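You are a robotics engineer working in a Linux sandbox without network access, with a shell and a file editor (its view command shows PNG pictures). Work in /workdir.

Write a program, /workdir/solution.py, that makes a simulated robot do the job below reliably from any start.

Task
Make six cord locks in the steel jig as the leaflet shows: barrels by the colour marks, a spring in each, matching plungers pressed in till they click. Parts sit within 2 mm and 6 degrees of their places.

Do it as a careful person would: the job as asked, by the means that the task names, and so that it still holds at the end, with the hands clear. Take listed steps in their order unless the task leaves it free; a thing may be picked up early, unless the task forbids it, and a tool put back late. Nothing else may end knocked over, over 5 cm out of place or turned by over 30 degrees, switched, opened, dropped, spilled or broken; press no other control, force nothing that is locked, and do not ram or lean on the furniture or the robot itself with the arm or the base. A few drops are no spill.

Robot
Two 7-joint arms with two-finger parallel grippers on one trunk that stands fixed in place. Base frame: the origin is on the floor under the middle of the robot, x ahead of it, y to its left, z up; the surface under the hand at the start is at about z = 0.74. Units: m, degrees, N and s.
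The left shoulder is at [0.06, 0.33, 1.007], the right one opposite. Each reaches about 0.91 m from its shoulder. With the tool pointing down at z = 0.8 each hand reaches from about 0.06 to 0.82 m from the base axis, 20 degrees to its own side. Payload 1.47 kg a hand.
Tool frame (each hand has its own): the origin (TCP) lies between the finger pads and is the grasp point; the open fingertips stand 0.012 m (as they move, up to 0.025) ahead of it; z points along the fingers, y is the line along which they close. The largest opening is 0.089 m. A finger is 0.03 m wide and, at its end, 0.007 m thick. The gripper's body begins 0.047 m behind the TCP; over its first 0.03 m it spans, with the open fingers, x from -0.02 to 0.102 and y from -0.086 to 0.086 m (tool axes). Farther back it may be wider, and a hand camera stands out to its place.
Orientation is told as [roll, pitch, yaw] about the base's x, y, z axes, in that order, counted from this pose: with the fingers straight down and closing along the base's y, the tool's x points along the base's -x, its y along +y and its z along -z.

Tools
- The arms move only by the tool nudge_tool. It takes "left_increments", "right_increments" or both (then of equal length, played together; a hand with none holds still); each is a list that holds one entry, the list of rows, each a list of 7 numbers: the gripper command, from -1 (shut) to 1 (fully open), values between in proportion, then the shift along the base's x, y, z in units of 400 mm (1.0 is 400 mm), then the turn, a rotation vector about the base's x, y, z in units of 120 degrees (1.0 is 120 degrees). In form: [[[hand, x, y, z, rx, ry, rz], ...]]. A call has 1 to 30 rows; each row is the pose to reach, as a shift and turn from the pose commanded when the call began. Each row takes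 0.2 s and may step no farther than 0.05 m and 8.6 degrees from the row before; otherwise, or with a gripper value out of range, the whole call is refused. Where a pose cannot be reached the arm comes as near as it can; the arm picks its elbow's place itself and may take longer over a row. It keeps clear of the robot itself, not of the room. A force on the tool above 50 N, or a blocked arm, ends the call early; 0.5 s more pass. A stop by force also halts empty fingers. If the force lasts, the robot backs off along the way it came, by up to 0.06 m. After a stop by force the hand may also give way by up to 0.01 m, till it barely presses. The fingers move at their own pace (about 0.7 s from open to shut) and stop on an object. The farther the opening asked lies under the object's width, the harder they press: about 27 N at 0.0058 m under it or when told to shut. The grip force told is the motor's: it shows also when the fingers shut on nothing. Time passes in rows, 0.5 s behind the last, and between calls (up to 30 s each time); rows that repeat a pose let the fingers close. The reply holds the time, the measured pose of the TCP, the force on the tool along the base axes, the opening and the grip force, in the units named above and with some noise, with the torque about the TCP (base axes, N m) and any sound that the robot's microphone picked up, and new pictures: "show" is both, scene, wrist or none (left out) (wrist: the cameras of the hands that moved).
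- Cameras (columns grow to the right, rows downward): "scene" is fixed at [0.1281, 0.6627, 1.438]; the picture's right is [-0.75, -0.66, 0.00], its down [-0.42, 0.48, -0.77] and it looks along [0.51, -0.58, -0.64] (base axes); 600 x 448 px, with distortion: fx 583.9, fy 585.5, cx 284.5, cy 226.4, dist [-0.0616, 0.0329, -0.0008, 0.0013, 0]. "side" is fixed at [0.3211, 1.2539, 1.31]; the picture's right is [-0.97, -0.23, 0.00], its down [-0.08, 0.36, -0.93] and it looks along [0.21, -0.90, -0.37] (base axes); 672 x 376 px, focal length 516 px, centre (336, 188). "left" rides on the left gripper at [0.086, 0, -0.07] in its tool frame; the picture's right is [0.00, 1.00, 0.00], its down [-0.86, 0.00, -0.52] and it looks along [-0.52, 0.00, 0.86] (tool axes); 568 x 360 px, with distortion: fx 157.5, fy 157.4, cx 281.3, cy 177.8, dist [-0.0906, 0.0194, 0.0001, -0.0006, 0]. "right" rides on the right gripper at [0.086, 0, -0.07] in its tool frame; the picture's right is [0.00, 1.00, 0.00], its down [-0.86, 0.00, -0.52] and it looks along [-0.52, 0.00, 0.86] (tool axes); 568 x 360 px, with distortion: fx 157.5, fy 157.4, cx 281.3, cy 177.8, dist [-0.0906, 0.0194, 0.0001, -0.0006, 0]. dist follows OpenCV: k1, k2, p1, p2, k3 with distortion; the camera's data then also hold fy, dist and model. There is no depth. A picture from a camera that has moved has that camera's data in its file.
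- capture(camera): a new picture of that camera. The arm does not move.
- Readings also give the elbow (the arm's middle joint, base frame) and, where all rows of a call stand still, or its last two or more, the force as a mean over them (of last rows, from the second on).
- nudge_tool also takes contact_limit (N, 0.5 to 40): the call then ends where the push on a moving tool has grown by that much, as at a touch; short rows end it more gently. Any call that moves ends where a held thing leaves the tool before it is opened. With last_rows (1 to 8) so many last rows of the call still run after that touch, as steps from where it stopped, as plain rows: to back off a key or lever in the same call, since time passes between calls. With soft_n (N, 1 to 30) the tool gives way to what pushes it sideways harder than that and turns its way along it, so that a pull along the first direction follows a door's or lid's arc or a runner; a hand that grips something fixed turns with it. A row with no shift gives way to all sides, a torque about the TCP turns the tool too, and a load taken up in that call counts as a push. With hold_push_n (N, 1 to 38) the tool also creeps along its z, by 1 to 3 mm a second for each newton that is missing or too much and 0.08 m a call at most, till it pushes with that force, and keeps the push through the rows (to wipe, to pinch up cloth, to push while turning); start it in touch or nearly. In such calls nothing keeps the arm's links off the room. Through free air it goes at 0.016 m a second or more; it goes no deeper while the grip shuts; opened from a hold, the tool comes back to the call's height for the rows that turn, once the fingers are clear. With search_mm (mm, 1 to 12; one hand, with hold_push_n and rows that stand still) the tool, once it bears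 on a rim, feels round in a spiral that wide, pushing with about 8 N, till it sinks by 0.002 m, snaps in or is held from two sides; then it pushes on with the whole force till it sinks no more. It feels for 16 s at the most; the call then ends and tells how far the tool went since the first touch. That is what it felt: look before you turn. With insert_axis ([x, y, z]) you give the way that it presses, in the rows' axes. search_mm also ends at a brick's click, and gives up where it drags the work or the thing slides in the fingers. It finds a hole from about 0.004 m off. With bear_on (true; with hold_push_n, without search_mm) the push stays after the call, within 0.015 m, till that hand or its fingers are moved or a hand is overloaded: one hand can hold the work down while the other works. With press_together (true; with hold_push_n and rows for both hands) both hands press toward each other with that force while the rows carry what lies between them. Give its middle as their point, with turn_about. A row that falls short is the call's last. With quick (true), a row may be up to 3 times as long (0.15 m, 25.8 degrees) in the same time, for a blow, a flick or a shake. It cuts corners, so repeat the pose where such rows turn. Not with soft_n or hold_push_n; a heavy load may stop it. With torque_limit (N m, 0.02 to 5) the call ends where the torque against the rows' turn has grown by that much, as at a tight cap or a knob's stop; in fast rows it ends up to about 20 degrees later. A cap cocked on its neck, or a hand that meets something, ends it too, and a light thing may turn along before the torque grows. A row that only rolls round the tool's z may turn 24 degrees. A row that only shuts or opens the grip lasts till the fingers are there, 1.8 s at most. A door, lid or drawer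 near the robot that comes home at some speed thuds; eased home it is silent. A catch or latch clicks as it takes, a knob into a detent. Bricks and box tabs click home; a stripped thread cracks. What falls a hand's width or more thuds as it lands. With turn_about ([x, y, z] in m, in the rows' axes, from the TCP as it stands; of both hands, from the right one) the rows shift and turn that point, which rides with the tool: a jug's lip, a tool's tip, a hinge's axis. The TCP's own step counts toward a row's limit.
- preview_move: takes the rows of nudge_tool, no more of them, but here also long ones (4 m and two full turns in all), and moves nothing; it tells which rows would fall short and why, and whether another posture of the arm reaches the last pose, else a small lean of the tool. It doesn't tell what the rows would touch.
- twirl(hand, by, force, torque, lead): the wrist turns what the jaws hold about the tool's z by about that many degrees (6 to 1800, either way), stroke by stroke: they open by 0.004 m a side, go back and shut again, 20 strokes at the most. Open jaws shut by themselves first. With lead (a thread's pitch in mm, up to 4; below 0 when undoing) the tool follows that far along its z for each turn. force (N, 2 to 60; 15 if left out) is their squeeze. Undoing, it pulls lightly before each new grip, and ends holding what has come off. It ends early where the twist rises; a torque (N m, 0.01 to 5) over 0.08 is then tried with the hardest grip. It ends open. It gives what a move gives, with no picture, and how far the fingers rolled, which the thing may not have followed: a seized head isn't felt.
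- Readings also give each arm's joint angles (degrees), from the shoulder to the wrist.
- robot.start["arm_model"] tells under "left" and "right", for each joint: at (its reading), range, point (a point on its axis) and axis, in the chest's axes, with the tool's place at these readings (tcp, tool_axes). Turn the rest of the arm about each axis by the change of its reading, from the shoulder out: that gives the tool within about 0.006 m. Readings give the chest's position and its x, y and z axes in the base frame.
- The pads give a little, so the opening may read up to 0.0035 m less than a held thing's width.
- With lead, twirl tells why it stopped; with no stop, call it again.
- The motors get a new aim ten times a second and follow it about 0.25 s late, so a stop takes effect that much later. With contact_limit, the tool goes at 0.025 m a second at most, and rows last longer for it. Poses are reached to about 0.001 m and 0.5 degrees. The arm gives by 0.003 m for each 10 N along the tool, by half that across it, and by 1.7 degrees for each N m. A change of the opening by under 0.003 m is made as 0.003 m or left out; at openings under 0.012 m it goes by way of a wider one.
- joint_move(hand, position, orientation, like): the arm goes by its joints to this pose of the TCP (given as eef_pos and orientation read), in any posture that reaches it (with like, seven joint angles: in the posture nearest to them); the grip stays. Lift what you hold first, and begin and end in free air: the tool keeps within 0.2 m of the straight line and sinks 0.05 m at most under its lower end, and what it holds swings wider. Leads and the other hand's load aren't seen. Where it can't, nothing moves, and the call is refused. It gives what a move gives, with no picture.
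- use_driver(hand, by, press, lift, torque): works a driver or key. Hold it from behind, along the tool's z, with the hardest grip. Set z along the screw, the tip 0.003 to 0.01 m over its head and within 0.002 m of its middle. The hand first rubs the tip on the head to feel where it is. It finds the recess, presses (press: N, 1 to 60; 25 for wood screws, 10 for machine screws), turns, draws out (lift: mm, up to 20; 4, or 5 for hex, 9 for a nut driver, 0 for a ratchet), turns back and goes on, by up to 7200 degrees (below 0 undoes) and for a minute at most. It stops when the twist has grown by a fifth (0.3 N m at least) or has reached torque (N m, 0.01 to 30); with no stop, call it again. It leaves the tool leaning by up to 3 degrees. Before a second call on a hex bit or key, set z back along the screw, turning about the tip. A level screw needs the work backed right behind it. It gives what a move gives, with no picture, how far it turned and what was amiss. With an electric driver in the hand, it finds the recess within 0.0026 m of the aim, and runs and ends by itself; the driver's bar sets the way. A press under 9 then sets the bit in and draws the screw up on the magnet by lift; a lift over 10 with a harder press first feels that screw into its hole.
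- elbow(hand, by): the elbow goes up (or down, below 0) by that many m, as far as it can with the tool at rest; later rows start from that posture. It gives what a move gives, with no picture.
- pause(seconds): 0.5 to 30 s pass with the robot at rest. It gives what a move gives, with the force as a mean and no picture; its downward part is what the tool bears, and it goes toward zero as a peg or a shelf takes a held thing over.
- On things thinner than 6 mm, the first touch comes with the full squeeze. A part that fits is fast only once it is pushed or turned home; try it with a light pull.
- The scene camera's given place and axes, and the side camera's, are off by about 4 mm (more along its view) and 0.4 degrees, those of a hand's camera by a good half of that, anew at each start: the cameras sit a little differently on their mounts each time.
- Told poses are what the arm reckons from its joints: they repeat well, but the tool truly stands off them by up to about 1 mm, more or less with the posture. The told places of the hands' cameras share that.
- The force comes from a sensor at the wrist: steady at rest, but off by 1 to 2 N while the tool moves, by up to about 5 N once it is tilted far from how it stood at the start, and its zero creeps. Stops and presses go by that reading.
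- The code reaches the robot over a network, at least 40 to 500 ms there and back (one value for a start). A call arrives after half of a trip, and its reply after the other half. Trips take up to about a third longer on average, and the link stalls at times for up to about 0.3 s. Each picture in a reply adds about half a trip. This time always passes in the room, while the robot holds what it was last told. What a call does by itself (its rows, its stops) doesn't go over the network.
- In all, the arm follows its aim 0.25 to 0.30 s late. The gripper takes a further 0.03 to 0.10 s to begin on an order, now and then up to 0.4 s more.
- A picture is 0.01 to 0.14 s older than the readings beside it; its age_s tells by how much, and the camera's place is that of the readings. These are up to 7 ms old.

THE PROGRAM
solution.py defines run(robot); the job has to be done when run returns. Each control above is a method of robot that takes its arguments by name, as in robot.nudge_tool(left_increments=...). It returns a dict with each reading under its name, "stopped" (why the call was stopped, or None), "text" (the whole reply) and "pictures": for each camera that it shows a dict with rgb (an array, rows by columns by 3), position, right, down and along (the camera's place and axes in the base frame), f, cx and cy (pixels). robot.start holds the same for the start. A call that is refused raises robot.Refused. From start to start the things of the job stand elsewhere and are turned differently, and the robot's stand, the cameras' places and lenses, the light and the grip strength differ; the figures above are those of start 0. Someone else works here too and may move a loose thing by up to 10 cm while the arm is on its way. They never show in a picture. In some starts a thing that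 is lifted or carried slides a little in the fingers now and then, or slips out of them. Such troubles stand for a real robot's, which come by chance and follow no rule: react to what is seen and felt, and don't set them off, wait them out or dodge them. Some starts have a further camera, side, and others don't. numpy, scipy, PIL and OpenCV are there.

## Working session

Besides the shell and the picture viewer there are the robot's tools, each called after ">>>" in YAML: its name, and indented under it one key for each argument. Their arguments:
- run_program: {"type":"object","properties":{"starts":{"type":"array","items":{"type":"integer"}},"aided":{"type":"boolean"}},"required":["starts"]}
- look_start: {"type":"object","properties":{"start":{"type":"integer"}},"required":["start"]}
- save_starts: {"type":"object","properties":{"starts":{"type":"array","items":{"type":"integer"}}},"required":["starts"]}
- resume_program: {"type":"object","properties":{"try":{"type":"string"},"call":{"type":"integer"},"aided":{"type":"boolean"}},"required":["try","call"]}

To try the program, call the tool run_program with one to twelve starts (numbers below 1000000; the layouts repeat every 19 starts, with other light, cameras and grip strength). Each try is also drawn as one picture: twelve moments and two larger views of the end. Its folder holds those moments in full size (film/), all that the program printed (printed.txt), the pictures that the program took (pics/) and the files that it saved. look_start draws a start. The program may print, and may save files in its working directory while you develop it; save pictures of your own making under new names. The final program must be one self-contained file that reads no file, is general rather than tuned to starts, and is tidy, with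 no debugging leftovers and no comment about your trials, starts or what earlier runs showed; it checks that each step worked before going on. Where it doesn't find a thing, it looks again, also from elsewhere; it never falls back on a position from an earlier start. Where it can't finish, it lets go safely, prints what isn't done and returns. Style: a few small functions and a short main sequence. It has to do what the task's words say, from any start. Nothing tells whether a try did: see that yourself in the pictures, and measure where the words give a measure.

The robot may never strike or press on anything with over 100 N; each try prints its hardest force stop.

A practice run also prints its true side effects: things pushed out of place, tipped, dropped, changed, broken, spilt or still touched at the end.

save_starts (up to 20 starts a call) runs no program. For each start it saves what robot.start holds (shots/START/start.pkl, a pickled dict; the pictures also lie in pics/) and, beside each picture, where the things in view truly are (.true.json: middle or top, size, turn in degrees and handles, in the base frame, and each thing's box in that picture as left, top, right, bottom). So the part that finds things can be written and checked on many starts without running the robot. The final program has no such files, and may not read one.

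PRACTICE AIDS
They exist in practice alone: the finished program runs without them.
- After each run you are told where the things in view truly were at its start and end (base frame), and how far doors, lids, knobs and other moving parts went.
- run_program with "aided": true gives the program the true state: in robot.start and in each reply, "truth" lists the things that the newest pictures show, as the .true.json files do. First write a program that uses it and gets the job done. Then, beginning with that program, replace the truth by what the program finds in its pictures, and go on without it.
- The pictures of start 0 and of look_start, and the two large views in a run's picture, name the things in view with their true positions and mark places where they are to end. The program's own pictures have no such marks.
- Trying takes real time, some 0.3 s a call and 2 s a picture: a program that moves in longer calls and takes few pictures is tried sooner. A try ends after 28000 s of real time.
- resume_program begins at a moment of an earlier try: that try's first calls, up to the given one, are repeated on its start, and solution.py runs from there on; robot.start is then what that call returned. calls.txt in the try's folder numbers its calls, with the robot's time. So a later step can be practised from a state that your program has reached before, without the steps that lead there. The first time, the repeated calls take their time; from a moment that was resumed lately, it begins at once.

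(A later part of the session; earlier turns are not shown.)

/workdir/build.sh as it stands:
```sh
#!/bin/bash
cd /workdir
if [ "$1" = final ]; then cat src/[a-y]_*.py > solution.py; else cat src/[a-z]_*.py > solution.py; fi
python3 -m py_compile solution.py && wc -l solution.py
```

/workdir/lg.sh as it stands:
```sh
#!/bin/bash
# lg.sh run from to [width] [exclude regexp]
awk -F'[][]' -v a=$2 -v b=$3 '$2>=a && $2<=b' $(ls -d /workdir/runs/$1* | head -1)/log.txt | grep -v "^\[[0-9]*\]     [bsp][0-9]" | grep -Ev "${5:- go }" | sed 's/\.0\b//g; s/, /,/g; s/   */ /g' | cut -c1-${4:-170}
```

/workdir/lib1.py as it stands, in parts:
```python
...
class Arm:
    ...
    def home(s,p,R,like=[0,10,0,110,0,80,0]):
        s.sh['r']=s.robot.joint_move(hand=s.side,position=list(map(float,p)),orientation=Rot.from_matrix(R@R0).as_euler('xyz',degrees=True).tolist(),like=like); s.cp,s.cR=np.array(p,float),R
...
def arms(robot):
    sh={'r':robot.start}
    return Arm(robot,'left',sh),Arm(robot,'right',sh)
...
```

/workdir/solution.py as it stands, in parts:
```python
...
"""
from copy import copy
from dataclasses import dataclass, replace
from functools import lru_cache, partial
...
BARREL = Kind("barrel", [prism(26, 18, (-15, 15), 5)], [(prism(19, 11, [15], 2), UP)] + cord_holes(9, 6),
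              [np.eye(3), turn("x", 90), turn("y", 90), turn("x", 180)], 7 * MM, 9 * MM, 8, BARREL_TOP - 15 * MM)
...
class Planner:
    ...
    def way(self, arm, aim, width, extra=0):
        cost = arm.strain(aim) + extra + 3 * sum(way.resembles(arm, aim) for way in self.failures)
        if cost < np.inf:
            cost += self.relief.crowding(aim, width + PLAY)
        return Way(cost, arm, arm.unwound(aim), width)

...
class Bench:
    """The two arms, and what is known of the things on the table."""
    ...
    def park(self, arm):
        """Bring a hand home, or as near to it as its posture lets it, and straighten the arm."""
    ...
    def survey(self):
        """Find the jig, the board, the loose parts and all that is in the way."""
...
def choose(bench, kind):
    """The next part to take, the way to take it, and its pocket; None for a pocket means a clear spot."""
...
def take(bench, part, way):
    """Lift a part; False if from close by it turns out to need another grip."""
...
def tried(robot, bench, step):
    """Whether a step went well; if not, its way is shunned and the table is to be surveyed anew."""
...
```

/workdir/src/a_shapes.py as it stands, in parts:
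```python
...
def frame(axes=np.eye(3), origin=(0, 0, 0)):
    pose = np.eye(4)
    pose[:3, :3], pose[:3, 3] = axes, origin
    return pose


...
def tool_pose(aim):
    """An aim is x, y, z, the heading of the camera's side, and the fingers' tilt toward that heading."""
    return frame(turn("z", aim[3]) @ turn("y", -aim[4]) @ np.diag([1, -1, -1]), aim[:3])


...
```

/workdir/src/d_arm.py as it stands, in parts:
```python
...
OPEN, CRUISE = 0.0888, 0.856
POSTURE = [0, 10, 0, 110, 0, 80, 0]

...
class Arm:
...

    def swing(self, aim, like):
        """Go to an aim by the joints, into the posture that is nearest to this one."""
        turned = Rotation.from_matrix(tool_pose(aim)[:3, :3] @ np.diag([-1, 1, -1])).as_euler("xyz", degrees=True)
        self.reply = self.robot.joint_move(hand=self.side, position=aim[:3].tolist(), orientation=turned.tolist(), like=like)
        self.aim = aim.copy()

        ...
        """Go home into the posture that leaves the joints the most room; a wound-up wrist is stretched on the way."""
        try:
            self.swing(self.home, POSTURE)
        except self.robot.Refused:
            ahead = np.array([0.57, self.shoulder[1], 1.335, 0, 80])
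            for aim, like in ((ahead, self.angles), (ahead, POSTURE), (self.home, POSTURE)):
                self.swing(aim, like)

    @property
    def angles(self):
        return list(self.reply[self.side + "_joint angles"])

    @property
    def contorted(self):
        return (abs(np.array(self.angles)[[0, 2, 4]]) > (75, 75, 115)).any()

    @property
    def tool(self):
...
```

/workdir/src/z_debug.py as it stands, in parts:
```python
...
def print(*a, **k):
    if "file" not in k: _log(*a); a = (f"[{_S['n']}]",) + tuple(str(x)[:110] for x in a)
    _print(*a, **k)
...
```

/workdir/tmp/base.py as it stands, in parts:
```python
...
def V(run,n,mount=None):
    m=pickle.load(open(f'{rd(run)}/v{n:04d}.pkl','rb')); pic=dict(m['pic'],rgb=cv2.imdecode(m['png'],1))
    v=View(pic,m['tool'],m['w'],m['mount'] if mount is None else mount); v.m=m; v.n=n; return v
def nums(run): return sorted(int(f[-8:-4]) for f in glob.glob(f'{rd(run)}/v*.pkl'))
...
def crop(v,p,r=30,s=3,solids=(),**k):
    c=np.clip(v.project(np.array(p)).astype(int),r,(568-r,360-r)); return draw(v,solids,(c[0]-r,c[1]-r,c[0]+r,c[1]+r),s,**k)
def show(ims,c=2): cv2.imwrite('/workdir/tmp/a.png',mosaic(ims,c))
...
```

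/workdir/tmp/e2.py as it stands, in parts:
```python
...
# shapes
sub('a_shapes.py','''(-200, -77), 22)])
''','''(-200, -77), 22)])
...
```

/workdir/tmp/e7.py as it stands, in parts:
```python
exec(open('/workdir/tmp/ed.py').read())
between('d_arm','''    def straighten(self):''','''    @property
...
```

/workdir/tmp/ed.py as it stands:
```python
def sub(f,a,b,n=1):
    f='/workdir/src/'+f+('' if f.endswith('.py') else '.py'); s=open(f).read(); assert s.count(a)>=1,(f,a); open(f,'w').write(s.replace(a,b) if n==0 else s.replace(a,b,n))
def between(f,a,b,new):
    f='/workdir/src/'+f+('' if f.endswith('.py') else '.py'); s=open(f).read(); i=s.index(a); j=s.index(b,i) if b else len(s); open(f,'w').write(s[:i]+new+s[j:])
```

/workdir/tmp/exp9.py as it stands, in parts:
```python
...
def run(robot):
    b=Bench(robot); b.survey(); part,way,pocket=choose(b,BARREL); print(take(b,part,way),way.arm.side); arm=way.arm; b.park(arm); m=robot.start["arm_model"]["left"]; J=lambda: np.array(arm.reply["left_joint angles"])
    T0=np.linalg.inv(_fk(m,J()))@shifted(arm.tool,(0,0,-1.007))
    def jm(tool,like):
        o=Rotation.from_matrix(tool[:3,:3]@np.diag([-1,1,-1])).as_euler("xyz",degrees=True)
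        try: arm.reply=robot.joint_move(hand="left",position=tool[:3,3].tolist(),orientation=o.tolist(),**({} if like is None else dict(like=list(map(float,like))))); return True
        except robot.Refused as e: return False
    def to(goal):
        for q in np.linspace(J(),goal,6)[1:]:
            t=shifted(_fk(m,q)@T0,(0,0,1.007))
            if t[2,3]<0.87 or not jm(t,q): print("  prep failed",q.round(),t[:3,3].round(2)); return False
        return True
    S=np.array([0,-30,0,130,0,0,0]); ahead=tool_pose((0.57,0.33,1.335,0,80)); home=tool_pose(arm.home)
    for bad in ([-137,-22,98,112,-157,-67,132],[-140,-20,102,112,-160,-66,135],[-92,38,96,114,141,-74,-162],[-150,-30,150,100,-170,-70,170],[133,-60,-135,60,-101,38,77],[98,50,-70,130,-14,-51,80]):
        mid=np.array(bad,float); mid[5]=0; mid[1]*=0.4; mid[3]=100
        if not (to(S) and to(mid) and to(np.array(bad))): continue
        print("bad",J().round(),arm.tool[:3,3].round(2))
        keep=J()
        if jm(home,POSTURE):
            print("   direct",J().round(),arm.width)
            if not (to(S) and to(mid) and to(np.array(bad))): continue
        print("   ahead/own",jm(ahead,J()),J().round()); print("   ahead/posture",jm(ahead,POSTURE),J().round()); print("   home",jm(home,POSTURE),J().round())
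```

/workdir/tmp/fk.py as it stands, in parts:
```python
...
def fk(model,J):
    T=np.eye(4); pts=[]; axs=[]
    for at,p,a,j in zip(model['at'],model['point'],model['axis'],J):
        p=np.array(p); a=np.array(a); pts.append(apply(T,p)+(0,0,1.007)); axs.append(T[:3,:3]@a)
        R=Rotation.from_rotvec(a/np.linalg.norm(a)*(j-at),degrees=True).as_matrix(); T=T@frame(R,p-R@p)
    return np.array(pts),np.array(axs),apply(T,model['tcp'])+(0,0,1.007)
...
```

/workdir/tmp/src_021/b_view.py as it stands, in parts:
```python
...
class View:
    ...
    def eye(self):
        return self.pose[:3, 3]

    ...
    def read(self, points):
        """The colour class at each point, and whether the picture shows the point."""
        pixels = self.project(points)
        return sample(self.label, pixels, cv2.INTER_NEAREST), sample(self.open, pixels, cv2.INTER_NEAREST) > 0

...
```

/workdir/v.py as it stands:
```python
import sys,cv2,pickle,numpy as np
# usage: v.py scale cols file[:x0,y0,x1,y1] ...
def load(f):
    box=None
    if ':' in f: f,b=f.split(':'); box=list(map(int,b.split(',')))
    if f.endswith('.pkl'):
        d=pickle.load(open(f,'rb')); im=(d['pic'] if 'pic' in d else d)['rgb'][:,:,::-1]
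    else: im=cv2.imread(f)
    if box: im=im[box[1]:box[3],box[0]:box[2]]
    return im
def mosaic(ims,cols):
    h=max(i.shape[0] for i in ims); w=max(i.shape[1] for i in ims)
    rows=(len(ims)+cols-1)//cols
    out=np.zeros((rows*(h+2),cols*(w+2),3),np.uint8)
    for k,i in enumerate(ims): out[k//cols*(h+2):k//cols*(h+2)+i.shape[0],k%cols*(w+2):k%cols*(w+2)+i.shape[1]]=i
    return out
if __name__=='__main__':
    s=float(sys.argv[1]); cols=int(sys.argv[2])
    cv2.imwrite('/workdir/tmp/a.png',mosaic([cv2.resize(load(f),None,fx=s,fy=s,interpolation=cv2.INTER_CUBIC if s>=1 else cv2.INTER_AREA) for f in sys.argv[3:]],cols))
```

```bash
cd /workdir; python3 -c "
import pickle; s=pickle.load(open('shots/0/start.pkl','rb')); print([k for k in s]); print(s['arm_model']['left']); print(s['chest position'], s['chest axes'])"
```

```text
['stopped', 'text', 'time_s', 'left_eef_pos', 'left_orientation', 'left_force', 'left_wrist_torque', 'left_width', 'left_grasp_force', 'left_joint angles', 'left_elbow', 'right_eef_pos', 'right_orientation', 'right_force', 'right_wrist_torque', 'right_width', 'right_grasp_force', 'right_joint angles', 'right_elbow', 'chest position', 'chest axes', 'pictures', 'arm_model']
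{'at': [61.15, -23.28, -22.56, 120.55, -8.8, 81.24, -138.46], 'range': [[-175.0, 175.0], [-116.0, 118.0], [-175.0, 175.0], [-3.0, 181.0], [-175.0, 175.0], [-95.0, 178.0], [-175.0, 175.0]], 'point': [[0.06, 0.33, 0.0], [0.06, 0.33, 0.0], [0.0041, 0.4314, 0.2691], [0.0432, 0.4021, 0.2883], [0.3129, 0.1784, 0.3118], [0.3129, 0.1784, 0.3118], [0.3697, 0.1279, 0.2147]], 'axis': [[0.0, 0.0, -1.0], [0.8759, 0.4825, 0.0], [0.1907, -0.3462, -0.9186], [0.6389, 0.7542, -0.1516], [-0.7388, 0.6564, 0.1525], [0.6642, 0.7476, -0.0005], [0.0005, 0.0002, 1.0]], 'slides': [False, False, False, False, False, False, False], 'tcp': [0.3696, 0.1279, 0.0649], 'tool_axes': [[-1.0, 0.0013, 0.0005], [0.0013, 1.0, -0.0002], [-0.0005, -0.0002, -1.0]]}
[0.0001, 0.0001, 1.0069] [[1.0, 0.0004, 0.0], [-0.0004, 1.0, 0.0], [0.0, 0.0, 1.0]]
```

```bash
cd /workdir; cat > tmp/e8.py <<'E'
exec(open('/workdir/tmp/ed.py').read())
between('d_arm','''    def swing(self, aim, like):''','''    @property
    def angles(self):''','''    def linkage(self, angles):
        """How the tool moves when the joints turn from their first readings to these."""
        model, motion = self.robot.start["arm_model"][self.side], np.eye(4)
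        pivots = np.add(model["point"], self.robot.start["chest position"])
        for pivot, axis, change in zip(pivots, np.array(model["axis"]), np.subtract(angles, model["at"])):
            axes = Rotation.from_rotvec(axis * change, degrees=True).as_matrix()
            motion = motion @ frame(axes, pivot - axes @ pivot)
        return motion

    def swing(self, pose, like):
        """Bring the tool to a pose by the joints, in the posture that is nearest to this one."""
        turned = Rotation.from_matrix(pose[:3, :3] @ np.diag([-1, 1, -1])).as_euler("xyz", degrees=True)
        self.reply = self.robot.joint_move(hand=self.side, position=pose[:3, 3].tolist(), orientation=turned.tolist(),
                                           like=like.tolist())

    def straighten(self):
        """Go home, into the posture that leaves the joints the most room; a wound-up arm first unwinds in steps."""
        try:
            self.swing(tool_pose(self.home), POSTURE)
        except self.robot.Refused:
            first = np.linalg.inv(self.linkage(self.angles)) @ self.tool
            for angles in np.linspace(self.angles, UNWOUND, 7)[1:]:
                self.swing(self.linkage(angles) @ first, angles)
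            self.swing(tool_pose(self.home), POSTURE)
        self.aim = self.home.copy()

''')
sub('d_arm','''POSTURE = [0, 10, 0, 110, 0, 80, 0]''','''POSTURE, UNWOUND = np.array([[0, 10, 0, 110, 0, 80, 0], [0, -30, 0, 120, 0, 30, 0]], float)''')
sub('d_arm','''return list(self.reply[self.side + "_joint angles"])''','''return np.array(self.reply[self.side + "_joint angles"])''')
sub('d_arm','''abs(np.array(self.angles)[[0, 2, 4]])''','''abs(self.angles[[0, 2, 4]])''')
E
python3 tmp/e8.py; cat > tmp/t45.py <<'E'
__name__='x'
exec(open('/workdir/tmp/fk.py').read())
m={s:pickle.load(open('/workdir/shots/0/start.pkl','rb'))['arm_model'][k] for s,k in (('l','left'),('r','right'))}
for J in ([-137,-22,98,112,-157,-67,132],[-92,38,96,114,141,-74,-162],[12,73,46,47,149,-88,-138],[-135,-70,157,32,-161,-94,168],[-56,-81,103,153,-29,-32,115],[133,-60,-135,60,-101,38,77],[98,50,-70,130,-14,-51,80],[54,-10,-22,140,161,44,-169],[-142,-33,139,100,-164,-71,164]):
    print(J); print(np.array([fk(m['l'],q)[2] for q in np.linspace(J,UNWOUND,7)]).T)
E
python3 tmp/t45.py
```

```text
[-137, -22, 98, 112, -157, -67, 132]
[[0.38 0.52 0.61 0.64 0.61 0.57 0.55]
 [0.47 0.4  0.33 0.3  0.32 0.35 0.33]
 [0.96 1.   1.12 1.26 1.36 1.37 1.31]]
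[-92, 38, 96, 114, 141, -74, -162]
[[0.38 0.49 0.6  0.67 0.68 0.63 0.55]
 [0.47 0.53 0.54 0.47 0.37 0.31 0.33]
 [0.96 0.95 1.03 1.13 1.22 1.28 1.31]]
[12, 73, 46, 47, 149, -88, -138]
[[0.48 0.64 0.75 0.77 0.72 0.65 0.55]
 [0.08 0.15 0.2  0.2  0.2  0.23 0.33]
 [0.8  0.88 1.05 1.24 1.35 1.36 1.31]]
[-135, -70, 157, 32, -161, -94, 168]
[[ 0.45  0.43  0.42  0.39  0.4   0.48  0.55]
 [ 0.01 -0.14 -0.27 -0.3  -0.12  0.17  0.33]
 [ 0.85  0.87  1.01  1.28  1.53  1.55  1.31]]
[-56, -81, 103, 153, -29, -32, 115]
[[ 0.46  0.48  0.47  0.46  0.48  0.52  0.55]
 [ 0.08 -0.01 -0.03  0.03  0.12  0.23  0.33]
 [ 0.8   0.97  1.14  1.27  1.34  1.35  1.31]]
[133, -60, -135, 60, -101, 38, 77]
[[0.82 0.75 0.67 0.59 0.53 0.52 0.55]
 [0.71 0.74 0.73 0.66 0.54 0.41 0.33]
 [0.97 1.08 1.23 1.37 1.44 1.42 1.31]]
[98, 50, -70, 130, -14, -51, 80]
[[ 0.54  0.62  0.66  0.68  0.67  0.63  0.55]
 [-0.1  -0.01  0.08  0.15  0.23  0.29  0.33]
 [ 0.97  0.96  0.98  1.04  1.12  1.22  1.31]]
[54, -10, -22, 140, 161, 44, -169]
[[0.52 0.52 0.52 0.54 0.55 0.56 0.55]
 [0.   0.02 0.05 0.11 0.18 0.26 0.33]
 [1.08 1.11 1.14 1.16 1.19 1.24 1.31]]
[-142, -33, 139, 100, -164, -71, 164]
[[0.42 0.51 0.6  0.63 0.6  0.57 0.55]
 [0.29 0.18 0.1  0.08 0.16 0.27 0.33]
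 [0.88 0.9  1.02 1.21 1.36 1.39 1.31]]
```

```bash
cd /workdir; python3 - <<'E'
s=open('tmp/exp9.py').read()
i=s.index('        keep=J()')
s=s[:i]+'''        try: arm.straighten(); print("   straight",J().round(),arm.width)
        except robot.Refused as e: print("   refused",J().round(),e)
'''
open('tmp/exp9.py','w').write(s)
E
./build.sh final && cat tmp/exp9.py >> solution.py
```

```text
1346 solution.py
```

>>> run_program:
  starts: [2]
  aided: true

```text
start 2: the program crashed; ended at 45 s after 24 calls; force stops 0; side effects: none; picture: runs/032_start2/film.png
truly, at the start (base frame, m): steel lock jig middle [0.606, 0.165, 0.75], turned 151.0 degrees; red flat barrel middle [0.623, 0.347, 0.755], turned -141.0 degrees; blue flat barrel middle [0.567, 0.376, 0.755], turned -91.0 degrees; large lock spring middle [0.473, 0.008, 0.749], turned -175.0 degrees; yellow flat barrel middle [0.503, 0.399, 0.755], turned 119.0 degrees; large lock spring middle [0.463, -0.127, 0.749], turned 93.0 degrees; blue flat barrel middle [0.683, 0.305, 0.755], turned -24.0 degrees; large lock spring middle [0.37, -0.079, 0.749], turned -72.0 degrees; yellow flat barrel middle [0.708, 0.465, 0.755], turned 129.0 degrees; large lock spring middle [0.401, -0.14, 0.749], turned -7.0 degrees; red flat barrel middle [0.572, 0.318, 0.755], turned -97.0 degrees; large lock spring middle [0.385, -0.252, 0.749], turned 36.0 degrees; red flat plunger middle [0.668, -0.155, 0.761], turned -90.0 degrees; blue flat plunger middle [0.622, -0.097, 0.761], turned -90.0 degrees; yellow flat plunger middle [0.727, -0.311, 0.748], turned 180.0 degrees; blue flat plunger middle [0.622, -0.213, 0.761], turned -90.0 degrees
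truly, at the end (base frame, m): steel lock jig middle [0.606, 0.165, 0.75], turned 151.0 degrees; red flat barrel middle [0.623, 0.347, 0.755], turned -141.0 degrees; blue flat barrel middle [0.567, 0.376, 0.755], turned -91.0 degrees; large lock spring middle [0.473, 0.008, 0.749], turned -175.0 degrees; yellow flat barrel middle [0.503, 0.399, 0.755], turned 119.0 degrees; large lock spring middle [0.463, -0.127, 0.749], turned 93.0 degrees; blue flat barrel middle [0.683, 0.305, 0.755], turned -24.0 degrees; large lock spring middle [0.37, -0.079, 0.749], turned -72.0 degrees; yellow flat barrel middle [0.708, 0.465, 0.755], turned 129.0 degrees; large lock spring middle [0.401, -0.14, 0.749], turned -7.0 degrees; red flat barrel middle [0.502, 0.362, 0.755], turned -102.0 degrees; large lock spring middle [0.385, -0.252, 0.749], turned 36.0 degrees; red flat plunger middle [0.668, -0.155, 0.761], turned -90.0 degrees; blue flat plunger middle [0.622, -0.097, 0.761], turned -90.0 degrees; yellow flat plunger middle [0.727, -0.311, 0.748], turned 180.0 degrees; blue flat plunger middle [0.622, -0.213, 0.761], turned -90.0 degrees
Traceback (most recent call last):
  File "solution.py", line 1354, in run
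    b=Bench(robot); b.survey(); part,way,pocket=choose(b,BARREL); print(take(b,part,way),way.arm.side); arm=way.arm; b.park(arm); m=robot.start["arm_model"]["left"]; J=lambda: np.array(arm.reply["left_joint angles"])
                                                                        ~~~~^^^^^^^^^^^^
  File "solution.py", line 1097, in take
    arm, (heading, tilt), seen = way.arm, way.aim[3:], examine(bench, part, way)
                                                       ~~~~~~~^^^^^^^^^^^^^^^^^^
  File "solution.py", line 1080, in examine
    raise Trouble(f"the {part.kind.name} isn't where it seemed to be")
<run_path>.Trouble: the barrel isn't where it seemed to be
```

```bash
cd /workdir; python3 - <<'E'
s=open('tmp/exp9.py').read()
s=s.replace('''b=Bench(robot); b.survey(); part,way,pocket=choose(b,BARREL); print(take(b,part,way),way.arm.side); arm=way.arm; b.park(arm); m=''','''b=Bench(robot); arm=b.arms[1]
    while not arm.load: tried(robot,b,lambda b:(b.survey(),take(b,*choose(b,BARREL)[:2])))
    b.park(arm); m=''')
open('tmp/exp9.py','w').write(s)
E
./build.sh final && cat tmp/exp9.py >> solution.py
```

```text
1346 solution.py
```

>>> run_program:
  starts: [2]
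  aided: true

```text
start 2: the program ran to its end; ended at 218 s after 150 calls; force stops 0; side effects: flat barrel is still touched; picture: runs/033_start2/film.png
truly, at the start (base frame, m): steel lock jig middle [0.606, 0.165, 0.75], turned 151.0 degrees; red flat barrel middle [0.623, 0.347, 0.755], turned -141.0 degrees; blue flat barrel middle [0.567, 0.376, 0.755], turned -91.0 degrees; large lock spring middle [0.473, 0.008, 0.749], turned -175.0 degrees; yellow flat barrel middle [0.503, 0.399, 0.755], turned 119.0 degrees; large lock spring middle [0.463, -0.127, 0.749], turned 93.0 degrees; blue flat barrel middle [0.683, 0.305, 0.755], turned -24.0 degrees; large lock spring middle [0.37, -0.079, 0.749], turned -72.0 degrees; yellow flat barrel middle [0.708, 0.465, 0.755], turned 129.0 degrees; large lock spring middle [0.401, -0.14, 0.749], turned -7.0 degrees; red flat barrel middle [0.572, 0.318, 0.755], turned -97.0 degrees; large lock spring middle [0.385, -0.252, 0.749], turned 36.0 degrees; red flat plunger middle [0.668, -0.155, 0.761], turned -90.0 degrees; blue flat plunger middle [0.622, -0.097, 0.761], turned -90.0 degrees; yellow flat plunger middle [0.727, -0.311, 0.748], turned 180.0 degrees; blue flat plunger middle [0.622, -0.213, 0.761], turned -90.0 degrees
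truly, at the end (base frame, m): steel lock jig middle [0.606, 0.165, 0.75], turned 151.0 degrees; red flat barrel middle [0.623, 0.347, 0.755], turned -141.0 degrees; blue flat barrel middle [0.567, 0.376, 0.755], turned -91.0 degrees; large lock spring middle [0.473, 0.008, 0.749], turned -175.0 degrees; yellow flat barrel middle [0.503, 0.399, 0.755], turned 119.0 degrees; large lock spring middle [0.463, -0.127, 0.749], turned 93.0 degrees; blue flat barrel middle [0.683, 0.305, 0.755], turned -24.0 degrees; large lock spring middle [0.37, -0.079, 0.749], turned -72.0 degrees; yellow flat barrel middle [0.708, 0.465, 0.755], turned 129.0 degrees; large lock spring middle [0.401, -0.14, 0.749], turned -7.0 degrees; red flat barrel middle [0.382, 0.47, 0.937], turned -90.0 degrees; large lock spring middle [0.385, -0.252, 0.749], turned 36.0 degrees; red flat plunger middle [0.668, -0.155, 0.761], turned -90.0 degrees; blue flat plunger middle [0.622, -0.097, 0.761], turned -90.0 degrees; yellow flat plunger middle [0.727, -0.311, 0.748], turned 180.0 degrees; blue flat plunger middle [0.622, -0.213, 0.761], turned -90.0 degrees
bad [-136.  -27.   93.  113. -151.  -69.  126.] [0.38 0.47 0.96]
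   straight [-23. -23.  -1. 141.   0.  62. -24.] 0.026
bad [-137.  -25.   95.  113. -154.  -68.  128.] [0.37 0.47 0.96]
   straight [-23. -23.  -0. 140.  -0.  62. -24.] 0.026
bad [ -92.   39.   97.  114.  140.  -75. -161.] [0.38 0.47 0.96]
   straight [-23. -23.  -1. 140.  -0.  62. -23.] 0.026
bad [-142.  -33.  138.  100. -164.  -71.  164.] [0.42 0.29 0.88]
   refused [ -95.  -34.   91.  107. -107.  -39.  108.] it found no way there; nothing moved
bad [ 131.  -61. -131.   60. -104.   40.   76.] [0.82 0.71 0.97]
   straight [-23. -23.  -1. 141.  -0.  62. -23.] 0.026
bad [ 97.  47. -67. 130. -12. -50.  75.] [ 0.54 -0.1   0.97]
   straight [-23. -23.  -1. 141.   0.  62. -24.] 0.026
```

```bash
cd /workdir; cat > tmp/e9.py <<'E'
exec(open('/workdir/tmp/ed.py').read())
sub('d_arm','''                self.swing(self.linkage(angles) @ first, angles)
''','''                with suppress(self.robot.Refused):
                    self.swing(self.linkage(angles) @ first, angles)
''')
sub('a_shapes','''from copy import copy
''','''from contextlib import suppress
from copy import copy
''')
E
python3 tmp/e9.py; ./build.sh && cat tmp/exp6.py >> solution.py
```

```text
1421 solution.py
```

>>> resume_program:
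  try: "010_start2"
  call: 117
  aided: true

```text
start 2: the program ran to its end; ended at 1114 s after 488 calls; force stops 0; side effects: none; picture: runs/034_start2/film.png
truly, at the start (base frame, m): steel lock jig middle [0.606, 0.165, 0.75], turned 151.0 degrees; red flat barrel middle [0.623, 0.347, 0.755], turned -141.0 degrees; blue flat barrel middle [0.567, 0.376, 0.755], turned -91.0 degrees; large lock spring middle [0.473, 0.008, 0.749], turned -175.0 degrees; yellow flat barrel middle [0.503, 0.399, 0.755], turned 119.0 degrees; large lock spring middle [0.463, -0.127, 0.749], turned 93.0 degrees; blue flat barrel middle [0.683, 0.305, 0.755], turned -24.0 degrees; large lock spring middle [0.37, -0.079, 0.749], turned -72.0 degrees; yellow flat barrel middle [0.708, 0.465, 0.755], turned 129.0 degrees; large lock spring middle [0.401, -0.14, 0.749], turned -7.0 degrees; red flat barrel middle [0.572, 0.318, 0.755], turned -97.0 degrees; large lock spring middle [0.385, -0.252, 0.749], turned 36.0 degrees; red flat plunger middle [0.668, -0.155, 0.761], turned -90.0 degrees; blue flat plunger middle [0.622, -0.097, 0.761], turned -90.0 degrees; yellow flat plunger middle [0.727, -0.311, 0.748], turned 180.0 degrees; blue flat plunger middle [0.622, -0.213, 0.761], turned -90.0 degrees
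truly, at the end (base frame, m): steel lock jig middle [0.606, 0.165, 0.75], turned 151.0 degrees; red flat barrel middle [0.507, 0.213, 0.765], turned 151.0 degrees; blue flat barrel middle [0.584, 0.171, 0.765], turned -28.0 degrees; large lock spring middle [0.486, -0.029, 0.745], turned -142.0 degrees; yellow flat barrel middle [0.623, 0.149, 0.765], turned 151.0 degrees; large lock spring middle [0.463, -0.127, 0.749], turned 93.0 degrees; blue flat barrel middle [0.661, 0.129, 0.765], turned -29.0 degrees; large lock spring middle [0.37, -0.079, 0.749], turned -72.0 degrees; yellow flat barrel middle [0.545, 0.192, 0.765], turned 151.0 degrees; large lock spring middle [0.401, -0.14, 0.749], turned -7.0 degrees; red flat barrel middle [0.38, 0.02, 0.755], turned 135.0 degrees; large lock spring middle [0.385, -0.252, 0.749], turned 36.0 degrees; red flat plunger middle [0.668, -0.155, 0.761], turned -90.0 degrees; blue flat plunger middle [0.622, -0.097, 0.761], turned -90.0 degrees; yellow flat plunger middle [0.727, -0.311, 0.748], turned 180.0 degrees; blue flat plunger middle [0.622, -0.213, 0.761], turned -90.0 degrees
[41] Trouble: the spring has jammed in pocket 1
[148] Trouble: no barrel gets any nearer to the jig
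[184] Trouble: no barrel is in sight that a hand can take
[220] Trouble: no barrel is in sight that a hand can take
[254] Trouble: no barrel is in sight that a hand can take
[290] Trouble: no barrel is in sight that a hand can take
[327] Trouble: no barrel is in sight that a hand can take
[363] Trouble: no barrel is in sight that a hand can take
[402] Trouble: no barrel is in sight that a hand can take
[446] Trouble: no barrel is in sight that a hand can take
[483] Trouble: no barrel is in sight that a hand can take
[488] Not done: pocket 1 lacks its barrel, spring, plunger
[488] Not done: pocket 2 lacks its spring, plunger
[488] Not done: pocket 3 lacks its spring, plunger
[488] Not done: pocket 4 lacks its spring, plunger
[488] Not done: pocket 5 lacks its spring, plunger
[488] Not done: pocket 6 lacks its spring, plunger
[488] 0 of 6 cord locks are made.
[488] calls 488 real s 836 moves 547 pics 99
```

```bash
cd /workdir; ./lg.sh 034_start2 63 222 190 "in hand| go " | head -70
```

```text
[63] survey jig [605.8,165.5,760] 151.4 [2,4,3,4,3,2] board 1 progress [0,1,1,1,1,1] {'barrel': 1,'spring': 7,'plunger': 6} mounts [[-1.6,0.3,-1.7],[0.4,2.4,-2.1]]
[63] CHOOSE barrel2@[699.5,106.3,765] up=[0,0,1] yaw=151 q=1.00 left [689.6,111.7,788.2,-29,60] cost 7.1 pocket None
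[67] seen barrel2@[698.1,108,765] up=[-0,0,1] yaw=151 q=0.81 TRUE red barrel d=[1.9,-1,0] yaw=-28 tilt=0
[69] lower f=4 short=0 [688.2,113.4,788.2,-29,60] F [0.5,0.2,-0.5] w 27.2
[73] lower f=4 short=2.3 [500.7,80,772.1,0,-20] F [0.4,0.4,0.3] stop w 18
[75] CHOOSE barrel2@[480.3,79.6,757.3] up=[0.98,0,0.17] yaw=-179 q=0.81 left [473.4,79.6,771.6,0,0] cost 10.2 pocket None
[79] seen barrel2@[481.5,79.5,752.7] up=[1,-0.02,0] yaw=14 q=0.84 TRUE red barrel d=[0.5,-0.5,0.3] yaw=122 tilt=90
[79] CHOOSE barrel2@[481.5,79.5,752.7] up=[1,-0.02,0] yaw=14 q=0.84 left [463.2,79.9,768.9,-1,60] cost 4.6 pocket None
[83] seen barrel2@[481.4,79.5,752.9] up=[-1,0.02,-0] yaw=-2 q=0.89 TRUE red barrel d=[0.6,-0.5,0.1] yaw=122 tilt=90
[85] lower f=4 short=0 [463.2,79.9,768.9,-1,60] F [0.7,0,-0.2] w 27.2
[90] poured [451.8,8.1,803.4,-45,-30]
[93] lower f=4 short=0.4 [373,93,769.2,-135,60] F [0.4,1,3] w 18
[100] straighten l J [-23,-23,0,141,0,62,-23]
[110] straighten r J [-22,-23,-2,141,-1,62,-23]
[118] survey jig [606.2,165.1,760] 151.4 [2,4,3,4,3,2] board 1 progress [0,1,1,1,1,1] {'barrel': 1,'spring': 8,'plunger': 6} mounts [[-1.7,0.3,-1.7],[0.3,2,-2.2]]
[118] CHOOSE barrel2@[360.3,79.7,752.9] up=[0.69,0.72,-0] yaw=-120 q=0.85 left [373,92.9,769.2,-134,60] cost 5.4 pocket None
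[123] seen barrel2@[360.2,79.4,752.9] up=[0.7,0.71,-0] yaw=-136 q=0.83 TRUE red barrel d=[-0.2,0.6,0.1] yaw=-21 tilt=90
[125] lower f=4 short=0 [373.1,92.4,769.1,-134,60] F [0.9,0.5,-0.4] w 26.9
[130] lower f=4 short=0.4 [391.4,8.6,773,-45,-30] F [0.7,1.1,2] w 18
[132] CHOOSE barrel2@[380,19.7,755.1] up=[0,-0,1] yaw=135 q=0.83 left [380,19.7,777.6,-45,0] cost 0.1 pocket 0
[134] straighten l J [-23,-23,-1,141,0,62,-24]
[138] seen plunger2@[380.8,19.6,754.1] up=[-0,-0,1] yaw=135 q=0.89 TRUE blueplunger d=[241.2,-116.6,6.9] yaw=-90 tilt=0
[138] CHOOSE nothing
[140] straighten l J [-24,-23,0,141,0,62,-24]
[144] seen plunger2@[668.2,-96.8,760.7] up=[-0,-0,1] yaw=90 q=0.89 TRUE blueplunger d=[-46.2,-0.2,0.3] yaw=-90 tilt=0
[144] CHOOSE nothing
[148] seen plunger2@[668,-154.6,760.7] up=[-0,-0,1] yaw=88 q=0.93 TRUE red plunger d=[-0,-0.4,0.3] yaw=-90 tilt=0
[148] Trouble: no barrel gets any nearer to the jig
[160] straighten r J [-23,-23,0,141,0,62,-23]
[168] survey jig [605.6,165.5,760] 151.4 [2,4,3,4,3,2] board 1 progress [0,1,1,1,1,1] {'barrel': 0,'spring': 7,'plunger': 7} mounts [[-1.9,0.4,-1.6],[-0,2.5,-2.3]]
[168] CHOOSE nothing
[170] straighten l J [-23,-23,-1,141,0,62,-23]
[174] seen plunger2@[668,-96.4,760.7] up=[-0,-0,1] yaw=89 q=0.91 TRUE blueplunger d=[-46,-0.6,0.3] yaw=-90 tilt=0
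[174] CHOOSE nothing
[178] seen plunger2@[667.8,-157,760.8] up=[0,-0,1] yaw=91 q=0.87 TRUE red plunger d=[0.2,2,0.2] yaw=-90 tilt=0
[178] CHOOSE nothing
[180] straighten r J [-23,-23,0,141,0,62,-23]
[184] seen plunger2@[380.6,20,754.2] up=[0,-0,1] yaw=136 q=0.89 TRUE blueplunger d=[241.4,-117,6.8] yaw=-90 tilt=0
[184] CHOOSE nothing
[184] Trouble: no barrel is in sight that a hand can take
[188] straighten l J [-23,-23,0,141,0,62,-24]
[198] straighten r J [-23,-23,0,141,0,62,-24]
[206] survey jig [605.6,165.1,760] 151.3 [2,4,3,4,3,2] board 1 progress [0,1,1,1,1,1] {'barrel': 0,'spring': 8,'plunger': 7} mounts [[-1.9,0.5,-1.5],[-0.1,2.3,-2.1]]
[206] CHOOSE nothing
[208] straighten l J [-23,-23,-1,141,0,62,-23]
[212] seen plunger2@[379.9,18.1,754] up=[-0,0,1] yaw=135 q=0.90 TRUE blueplunger d=[242.1,-115.1,7] yaw=-90 tilt=0
[212] CHOOSE nothing
[216] seen plunger2@[667.9,-157,760.8] up=[0,-0,1] yaw=90 q=0.88 TRUE red plunger d=[0.1,2,0.2] yaw=-90 tilt=0
[216] CHOOSE nothing
[220] seen plunger2@[668,-96.6,760.7] up=[-0,-0,1] yaw=90 q=0.91 TRUE blueplunger d=[-46,-0.4,0.3] yaw=-90 tilt=0
[220] CHOOSE nothing
[220] Trouble: no barrel is in sight that a hand can take
```

```bash
cd /workdir; cat > tmp/t40.py <<'E'
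exec(open('/workdir/tmp/base.py').read())
R='034_start2'
ims=[crop(V(R,n),(0.481,0.080,0.753),r=40,s=4) for n in nums(R) if 75<=n<=84]+[crop(V(R,n),(0.36,0.080,0.753),r=40,s=4) for n in nums(R) if 119<=n<=124]+[crop(V(R,n),(0.38,0.02,0.755),r=40,s=4) for n in nums(R) if 132<=n<=138]
show(ims,4)
for n in (79,123,138): print([t for t in V(R,n).m['truth'] if 'red flat barrel' in t['name']])
E
python3 tmp/t40.py
```

```text
[{'name': 'red flat barrel', 'centre': [0.507, 0.213, 0.765], 'size': [0.026, 0.018, 0.03], 'yaw': 151.0, 'tilt': 0, 'foot_top_z': [0.75, 0.78]}, {'name': 'red flat barrel', 'centre': [0.482, 0.079, 0.753], 'size': [0.026, 0.018, 0.03], 'yaw': 122.0, 'tilt': 90, 'foot_top_z': [0.74, 0.766]}]
[{'name': 'red flat barrel', 'centre': [0.507, 0.213, 0.765], 'size': [0.026, 0.018, 0.03], 'yaw': 151.0, 'tilt': 0, 'foot_top_z': [0.75, 0.78]}, {'name': 'red flat barrel', 'centre': [0.36, 0.08, 0.753], 'size': [0.026, 0.018, 0.03], 'yaw': -21.0, 'tilt': 90, 'foot_top_z': [0.74, 0.766]}]
[{'name': 'red flat barrel', 'centre': [0.507, 0.213, 0.765], 'size': [0.026, 0.018, 0.03], 'yaw': 151.0, 'tilt': 0, 'foot_top_z': [0.75, 0.78]}, {'name': 'red flat barrel', 'centre': [0.38, 0.02, 0.755], 'size': [0.026, 0.018, 0.03], 'yaw': 135.0, 'tilt': 180, 'foot_top_z': [0.74, 0.77]}]
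```

View /workdir/tmp/a.png

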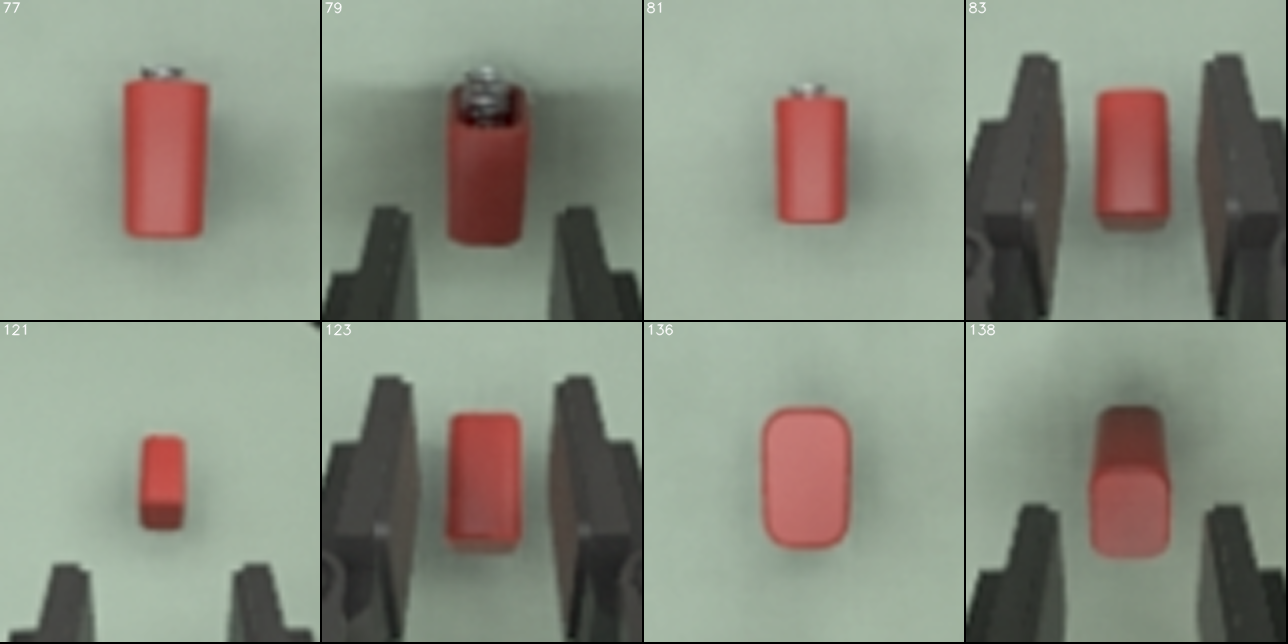

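```bash
cd /workdir; for d in runs/021*; do echo $d; grep -h "Trouble" $d/printed.txt | cut -c1-110; grep "CHOOSE.*pocket None" $d/log.txt | sed 's/@\[[^]]*\]//; s/yaw.*q=/q=/; s/\.0\b//g; s/, /,/g' | cut -c1-100; done 2>&1 | head -130
```

```text
runs/021_start0
[62] Trouble: the fingers shut to 0.0 mm on the barrel
[339] Trouble: the plunger isn't to be seen in pocket 6
[425] Trouble: the plunger isn't to be seen in pocket 6
[493] Trouble: the plunger isn't to be seen in pocket 6
[515] Trouble: no plunger gets any nearer to the jig
[578] Trouble: pocket 5 isn't ready for its plunger
[608] Trouble: no barrel is in sight that a hand can take
[634] Trouble: no barrel gets any nearer to the jig
[661] Trouble: no barrel is in sight that a hand can take
[690] Trouble: no barrel is in sight that a hand can take
[717] Trouble: no barrel is in sight that a hand can take
[382] CHOOSE plunger2 up=[-0.88,-0.44,0.19] q=0.85 left [745.2,265.6,765.3,27,0] cost 10.7 pocket No
[394] CHOOSE plunger2 up=[-0.98,-0,0.2] q=0.88 left [462.9,80.2,768.4,0,50] cost 4 pocket None
[447] CHOOSE plunger2 up=[0.76,0.62,0.19] q=0.82 left [754,299.6,765.1,-51,0] cost 12.2 pocket None
[459] CHOOSE plunger2 up=[-0.7,0.69,0.19] q=0.87 left [467.9,92.2,768.2,-45,50] cost 4 pocket None
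[537] CHOOSE plunger3 up=[-0.47,0.86,0.19] q=0.87 right [875.1,-134.8,769.4,29,40] cost 15.8 pocket 
[551] CHOOSE plunger3 up=[-0.98,-0,0.19] q=0.90 left [423.2,19.4,768.9,0,50] cost 4.1 pocket None
runs/021_start10
[323] Trouble: the fingers met something on the way down to the plunger
[266] CHOOSE plunger4 up=[-0.07,-0.98,0.19] q=0.87 right [660.7,69.4,766.7,86,60] cost 5.2 pocket No
[304] CHOOSE plunger2 up=[0.15,-0.97,0.19] q=0.86 left [754.2,104.8,767.9,9,10] cost 12 pocket None
[316] CHOOSE plunger2 up=[-0.84,0.51,0.19] q=0.86 left [835.4,49.3,766.8,-31,60] cost 4 pocket None
[345] CHOOSE plunger2 up=[-0.82,0.54,0.19] q=0.86 left [835.4,49.3,766.6,-34,60] cost 7 pocket None
[378] CHOOSE plunger2 up=[-0.98,0.01,0.19] q=0.87 left [424.2,19.3,768.3,-1,50] cost 4.1 pocket None
[413] CHOOSE plunger3 up=[-0.89,0.42,0.19] q=0.88 right [781.7,-117.4,766.7,-25,60] cost 4.4 pocket 
runs/021_start17
[202] Trouble: the move was stopped: stopped in row 7 (left hand): the held thing left the tool; the commanded
[250] Trouble: the move was stopped: stopped in row 7 (left hand): the held thing left the tool; the commanded
[280] Trouble: the fingers shut to 0.0 mm on the spring
[224] CHOOSE spring7 up=[0.26,0.97,0] q=0.71 right [537.3,-330.6,768.6,75,50] cost 6.9 pocket None
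[318] CHOOSE spring7 up=[0.5,-0.87,0] q=0.57 right [651.3,4,768.1,120,-10] cost 14.2 pocket None
[333] CHOOSE spring7 up=[-1,-0.01,0] q=0.68 left [383.1,-20.5,766.2,0,60] cost 5.6 pocket None
[430] CHOOSE plunger2 up=[0.73,0.66,0.19] q=0.82 right [728.6,-119,767.7,42,10] cost 12.5 pocket Non
[444] CHOOSE plunger2 up=[-0.7,0.69,0.18] q=0.89 left [385.4,-4.7,766.4,-45,60] cost 4 pocket None
[482] CHOOSE plunger2 up=[0.15,-0.97,0.19] q=0.83 right [717.5,-227.8,767.8,9,10] cost 18.4 pocket N
[494] CHOOSE plunger2 up=[-0.69,-0.69,0.19] q=0.85 right [385.1,-34.3,766.1,45,60] cost 4.8 pocket N
[529] CHOOSE plunger3 up=[-0.49,0.85,0.19] q=0.87 right [653.1,-336,768.6,-60,50] cost 4.3 pocket No
runs/021_start18
[162] Trouble: the move was stopped: stopped in row 5 (left hand): the held thing left the tool; the commanded
[192] Trouble: the fingers shut to 0.0 mm on the spring
[287] Trouble: the spring isn't where it seemed to be
[234] CHOOSE spring7 up=[0.87,0.5,0] q=0.62 left [577.6,63.5,783.8,-150,40] cost 18.2 pocket None
[238] CHOOSE spring7 up=[0.97,-0.26,0] q=0.53 left [551.1,60.4,782.6,-15,50] cost 8.4 pocket None
[255] CHOOSE spring7 up=[1,-0,0] q=0.75 left [408.3,95.8,766.7,0,60] cost 5.4 pocket None
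[283] CHOOSE spring7 up=[0.97,-0.26,0] q=0.55 left [540.4,62.4,780.7,-15,60] cost 5.3 pocket None
[309] CHOOSE spring7 up=[1,-0,0] q=0.83 left [375.2,99.8,766.7,0,60] cost 5.5 pocket None
[396] CHOOSE plunger2 up=[0.18,-0.96,0.19] q=0.86 left [714.4,151.8,765.7,101,0] cost 11.6 pocket No
[408] CHOOSE plunger2 up=[-0.98,-0,0.19] q=0.90 left [399.6,99.7,766.1,-0,60] cost 4.4 pocket None
[442] CHOOSE plunger2 up=[-0.87,-0.45,0.19] q=0.86 right [814.8,33.5,766.6,27,60] cost 4.8 pocket No
[479] CHOOSE plunger4 up=[0.85,-0.5,0.19] q=0.86 right [614.4,-65.1,767.7,60,-10] cost 12.4 pocket N
[493] CHOOSE plunger4 up=[-0.69,-0.69,0.19] q=0.89 right [425.9,-74.4,765.7,45,60] cost 4.5 pocket N
[528] CHOOSE plunger3 up=[-0.83,0.52,0.19] q=0.87 right [785.7,-70.9,766.5,-32,60] cost 4.3 pocket N
runs/021_start22
[323] Trouble: the plunger stops 5.9 mm short of its seat
[404] Trouble: no plunger is in sight that a hand can take
[115] CHOOSE barrel4 up=[0.21,-0.98,-0] q=0.87 left [617.5,527.8,766.7,102,60] cost 5.2 pocket None
[224] CHOOSE spring7 up=[0.87,-0.5,0] q=0.68 left [473.2,80.8,766.7,-30,60] cost 5.3 pocket None
[371] CHOOSE plunger2 up=[-0.96,0.21,0.19] q=0.85 left [640.7,41.9,768.2,-12,50] cost 4 pocket None
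runs/021_start24
[203] CHOOSE spring7 up=[0.71,-0.71,0] q=0.77 right [309.7,-104.2,766.7,-45,60] cost 6 pocket None
[271] CHOOSE plunger2 up=[0.42,-0.89,0.19] q=0.84 left [697.9,3.9,767.5,26,10] cost 12.2 pocket None
[284] CHOOSE plunger2 up=[-0.98,-0,0.19] q=0.88 left [382.4,19.9,768.5,0,50] cost 4.2 pocket None
[319] CHOOSE plunger3 up=[-0.93,-0.33,0.19] q=0.86 right [706.5,-140.4,768.5,19,50] cost 4 pocket No
[356] CHOOSE plunger2 up=[0.72,0.67,0.19] q=0.87 right [664.7,-229.1,765.6,-47,0] cost 10.6 pocket N
[371] CHOOSE plunger2 up=[-0.98,0,0.19] q=0.87 right [342.4,-40.1,767.8,-0,50] cost 4.2 pocket None
[407] CHOOSE plunger4 up=[-0.94,-0.27,0.19] q=0.90 right [448.1,-243,768.6,16,50] cost 4 pocket None
runs/021_start25
[263] Trouble: the plunger stops 4.1 mm short of its seat
[364] CHOOSE plunger2 up=[0.09,-0.98,0.19] q=0.84 right [702.8,3.1,768.3,95,50] cost 5 pocket None
[402] CHOOSE plunger3 up=[-0.85,0.49,0.19] q=0.89 right [770.1,-283.7,766.6,-30,60] cost 4.4 pocket 
runs/021_start26
[341] CHOOSE plunger4 up=[-0.57,0.8,0.19] q=0.86 right [643.1,-293.9,766.5,-54,60] cost 4.6 pocket N
runs/021_start27
[333] Trouble: the plunger isn't where it seemed to be
[327] CHOOSE plunger2 up=[0.43,-0.88,0.19] q=0.87 right [674,-48.2,767.9,26,10] cost 20.4 pocket Non
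[353] CHOOSE plunger2 up=[0.47,-0.86,0.19] q=0.78 left [681.6,42.3,767.8,28,10] cost 11.6 pocket Non
[366] CHOOSE plunger2 up=[-0.98,0,0.19] q=0.85 left [362.3,0,768.5,-0,50] cost 4.2 pocket None
[400] CHOOSE plunger3 up=[-0.73,-0.66,0.19] q=0.88 right [718.5,-213.9,766.6,42,60] cost 4.2 pocket 
runs/021_start4
[170] Trouble: the fingers shut to 0.0 mm on the spring
[327] Trouble: the move was stopped: stopped in row 17 (right hand): the held thing left the tool; the command
[444] Trouble: the move was stopped: stopped in row 5 (right hand): the held thing left the tool; the commande
[304] CHOOSE plunger2 up=[0.14,0.97,0.19] q=0.84 right [767,-106.2,768.8,-8,20] cost 18.4 pocket Non
[318] CHOOSE plunger2 up=[-0.98,-0,0.19] q=0.87 right [462,-19.6,769,0,50] cost 4.1 pocket None
[368] CHOOSE plunger2 up=[0.98,0.02,0.19] q=0.84 right [797.4,-168.8,769.4,1,20] cost 13.6 pocket No
[383] CHOOSE plunger4 up=[0.75,0.63,0.19] q=0.86 right [567.6,-301,765.4,-50,0] cost 10.6 pocket Non
[397] CHOOSE plunger4 up=[-0.98,-0,0.19] q=0.82 right [362.7,-39.9,768.8,0,50] cost 4.2 pocket None
[433] CHOOSE plunger3 up=[-0.74,0.64,0.19] q=0.89 right [857.9,-261.8,766.5,-41,60] cost 4.8 pocket 
[464] CHOOSE plunger3 up=[0,-0,-1] q=0.89 right [787,-224.2,766.6,54,60] cost 7.4 pocket None
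[479] CHOOSE plunger2 up=[-0.7,0.69,0.19] q=0.88 left [465,-5,766,-45,60] cost 4 pocket None
[514] CHOOSE plunger3 up=[-0.99,0,-0.17] q=0.88 right [370.9,-39.7,768.4,-0,0] cost 10.3 pocket None
[528] CHOOSE plunger3 up=[-0.98,0,0.19] q=0.86 right [462.3,-20,770.7,-0,50] cost 4.2 pocket None
```

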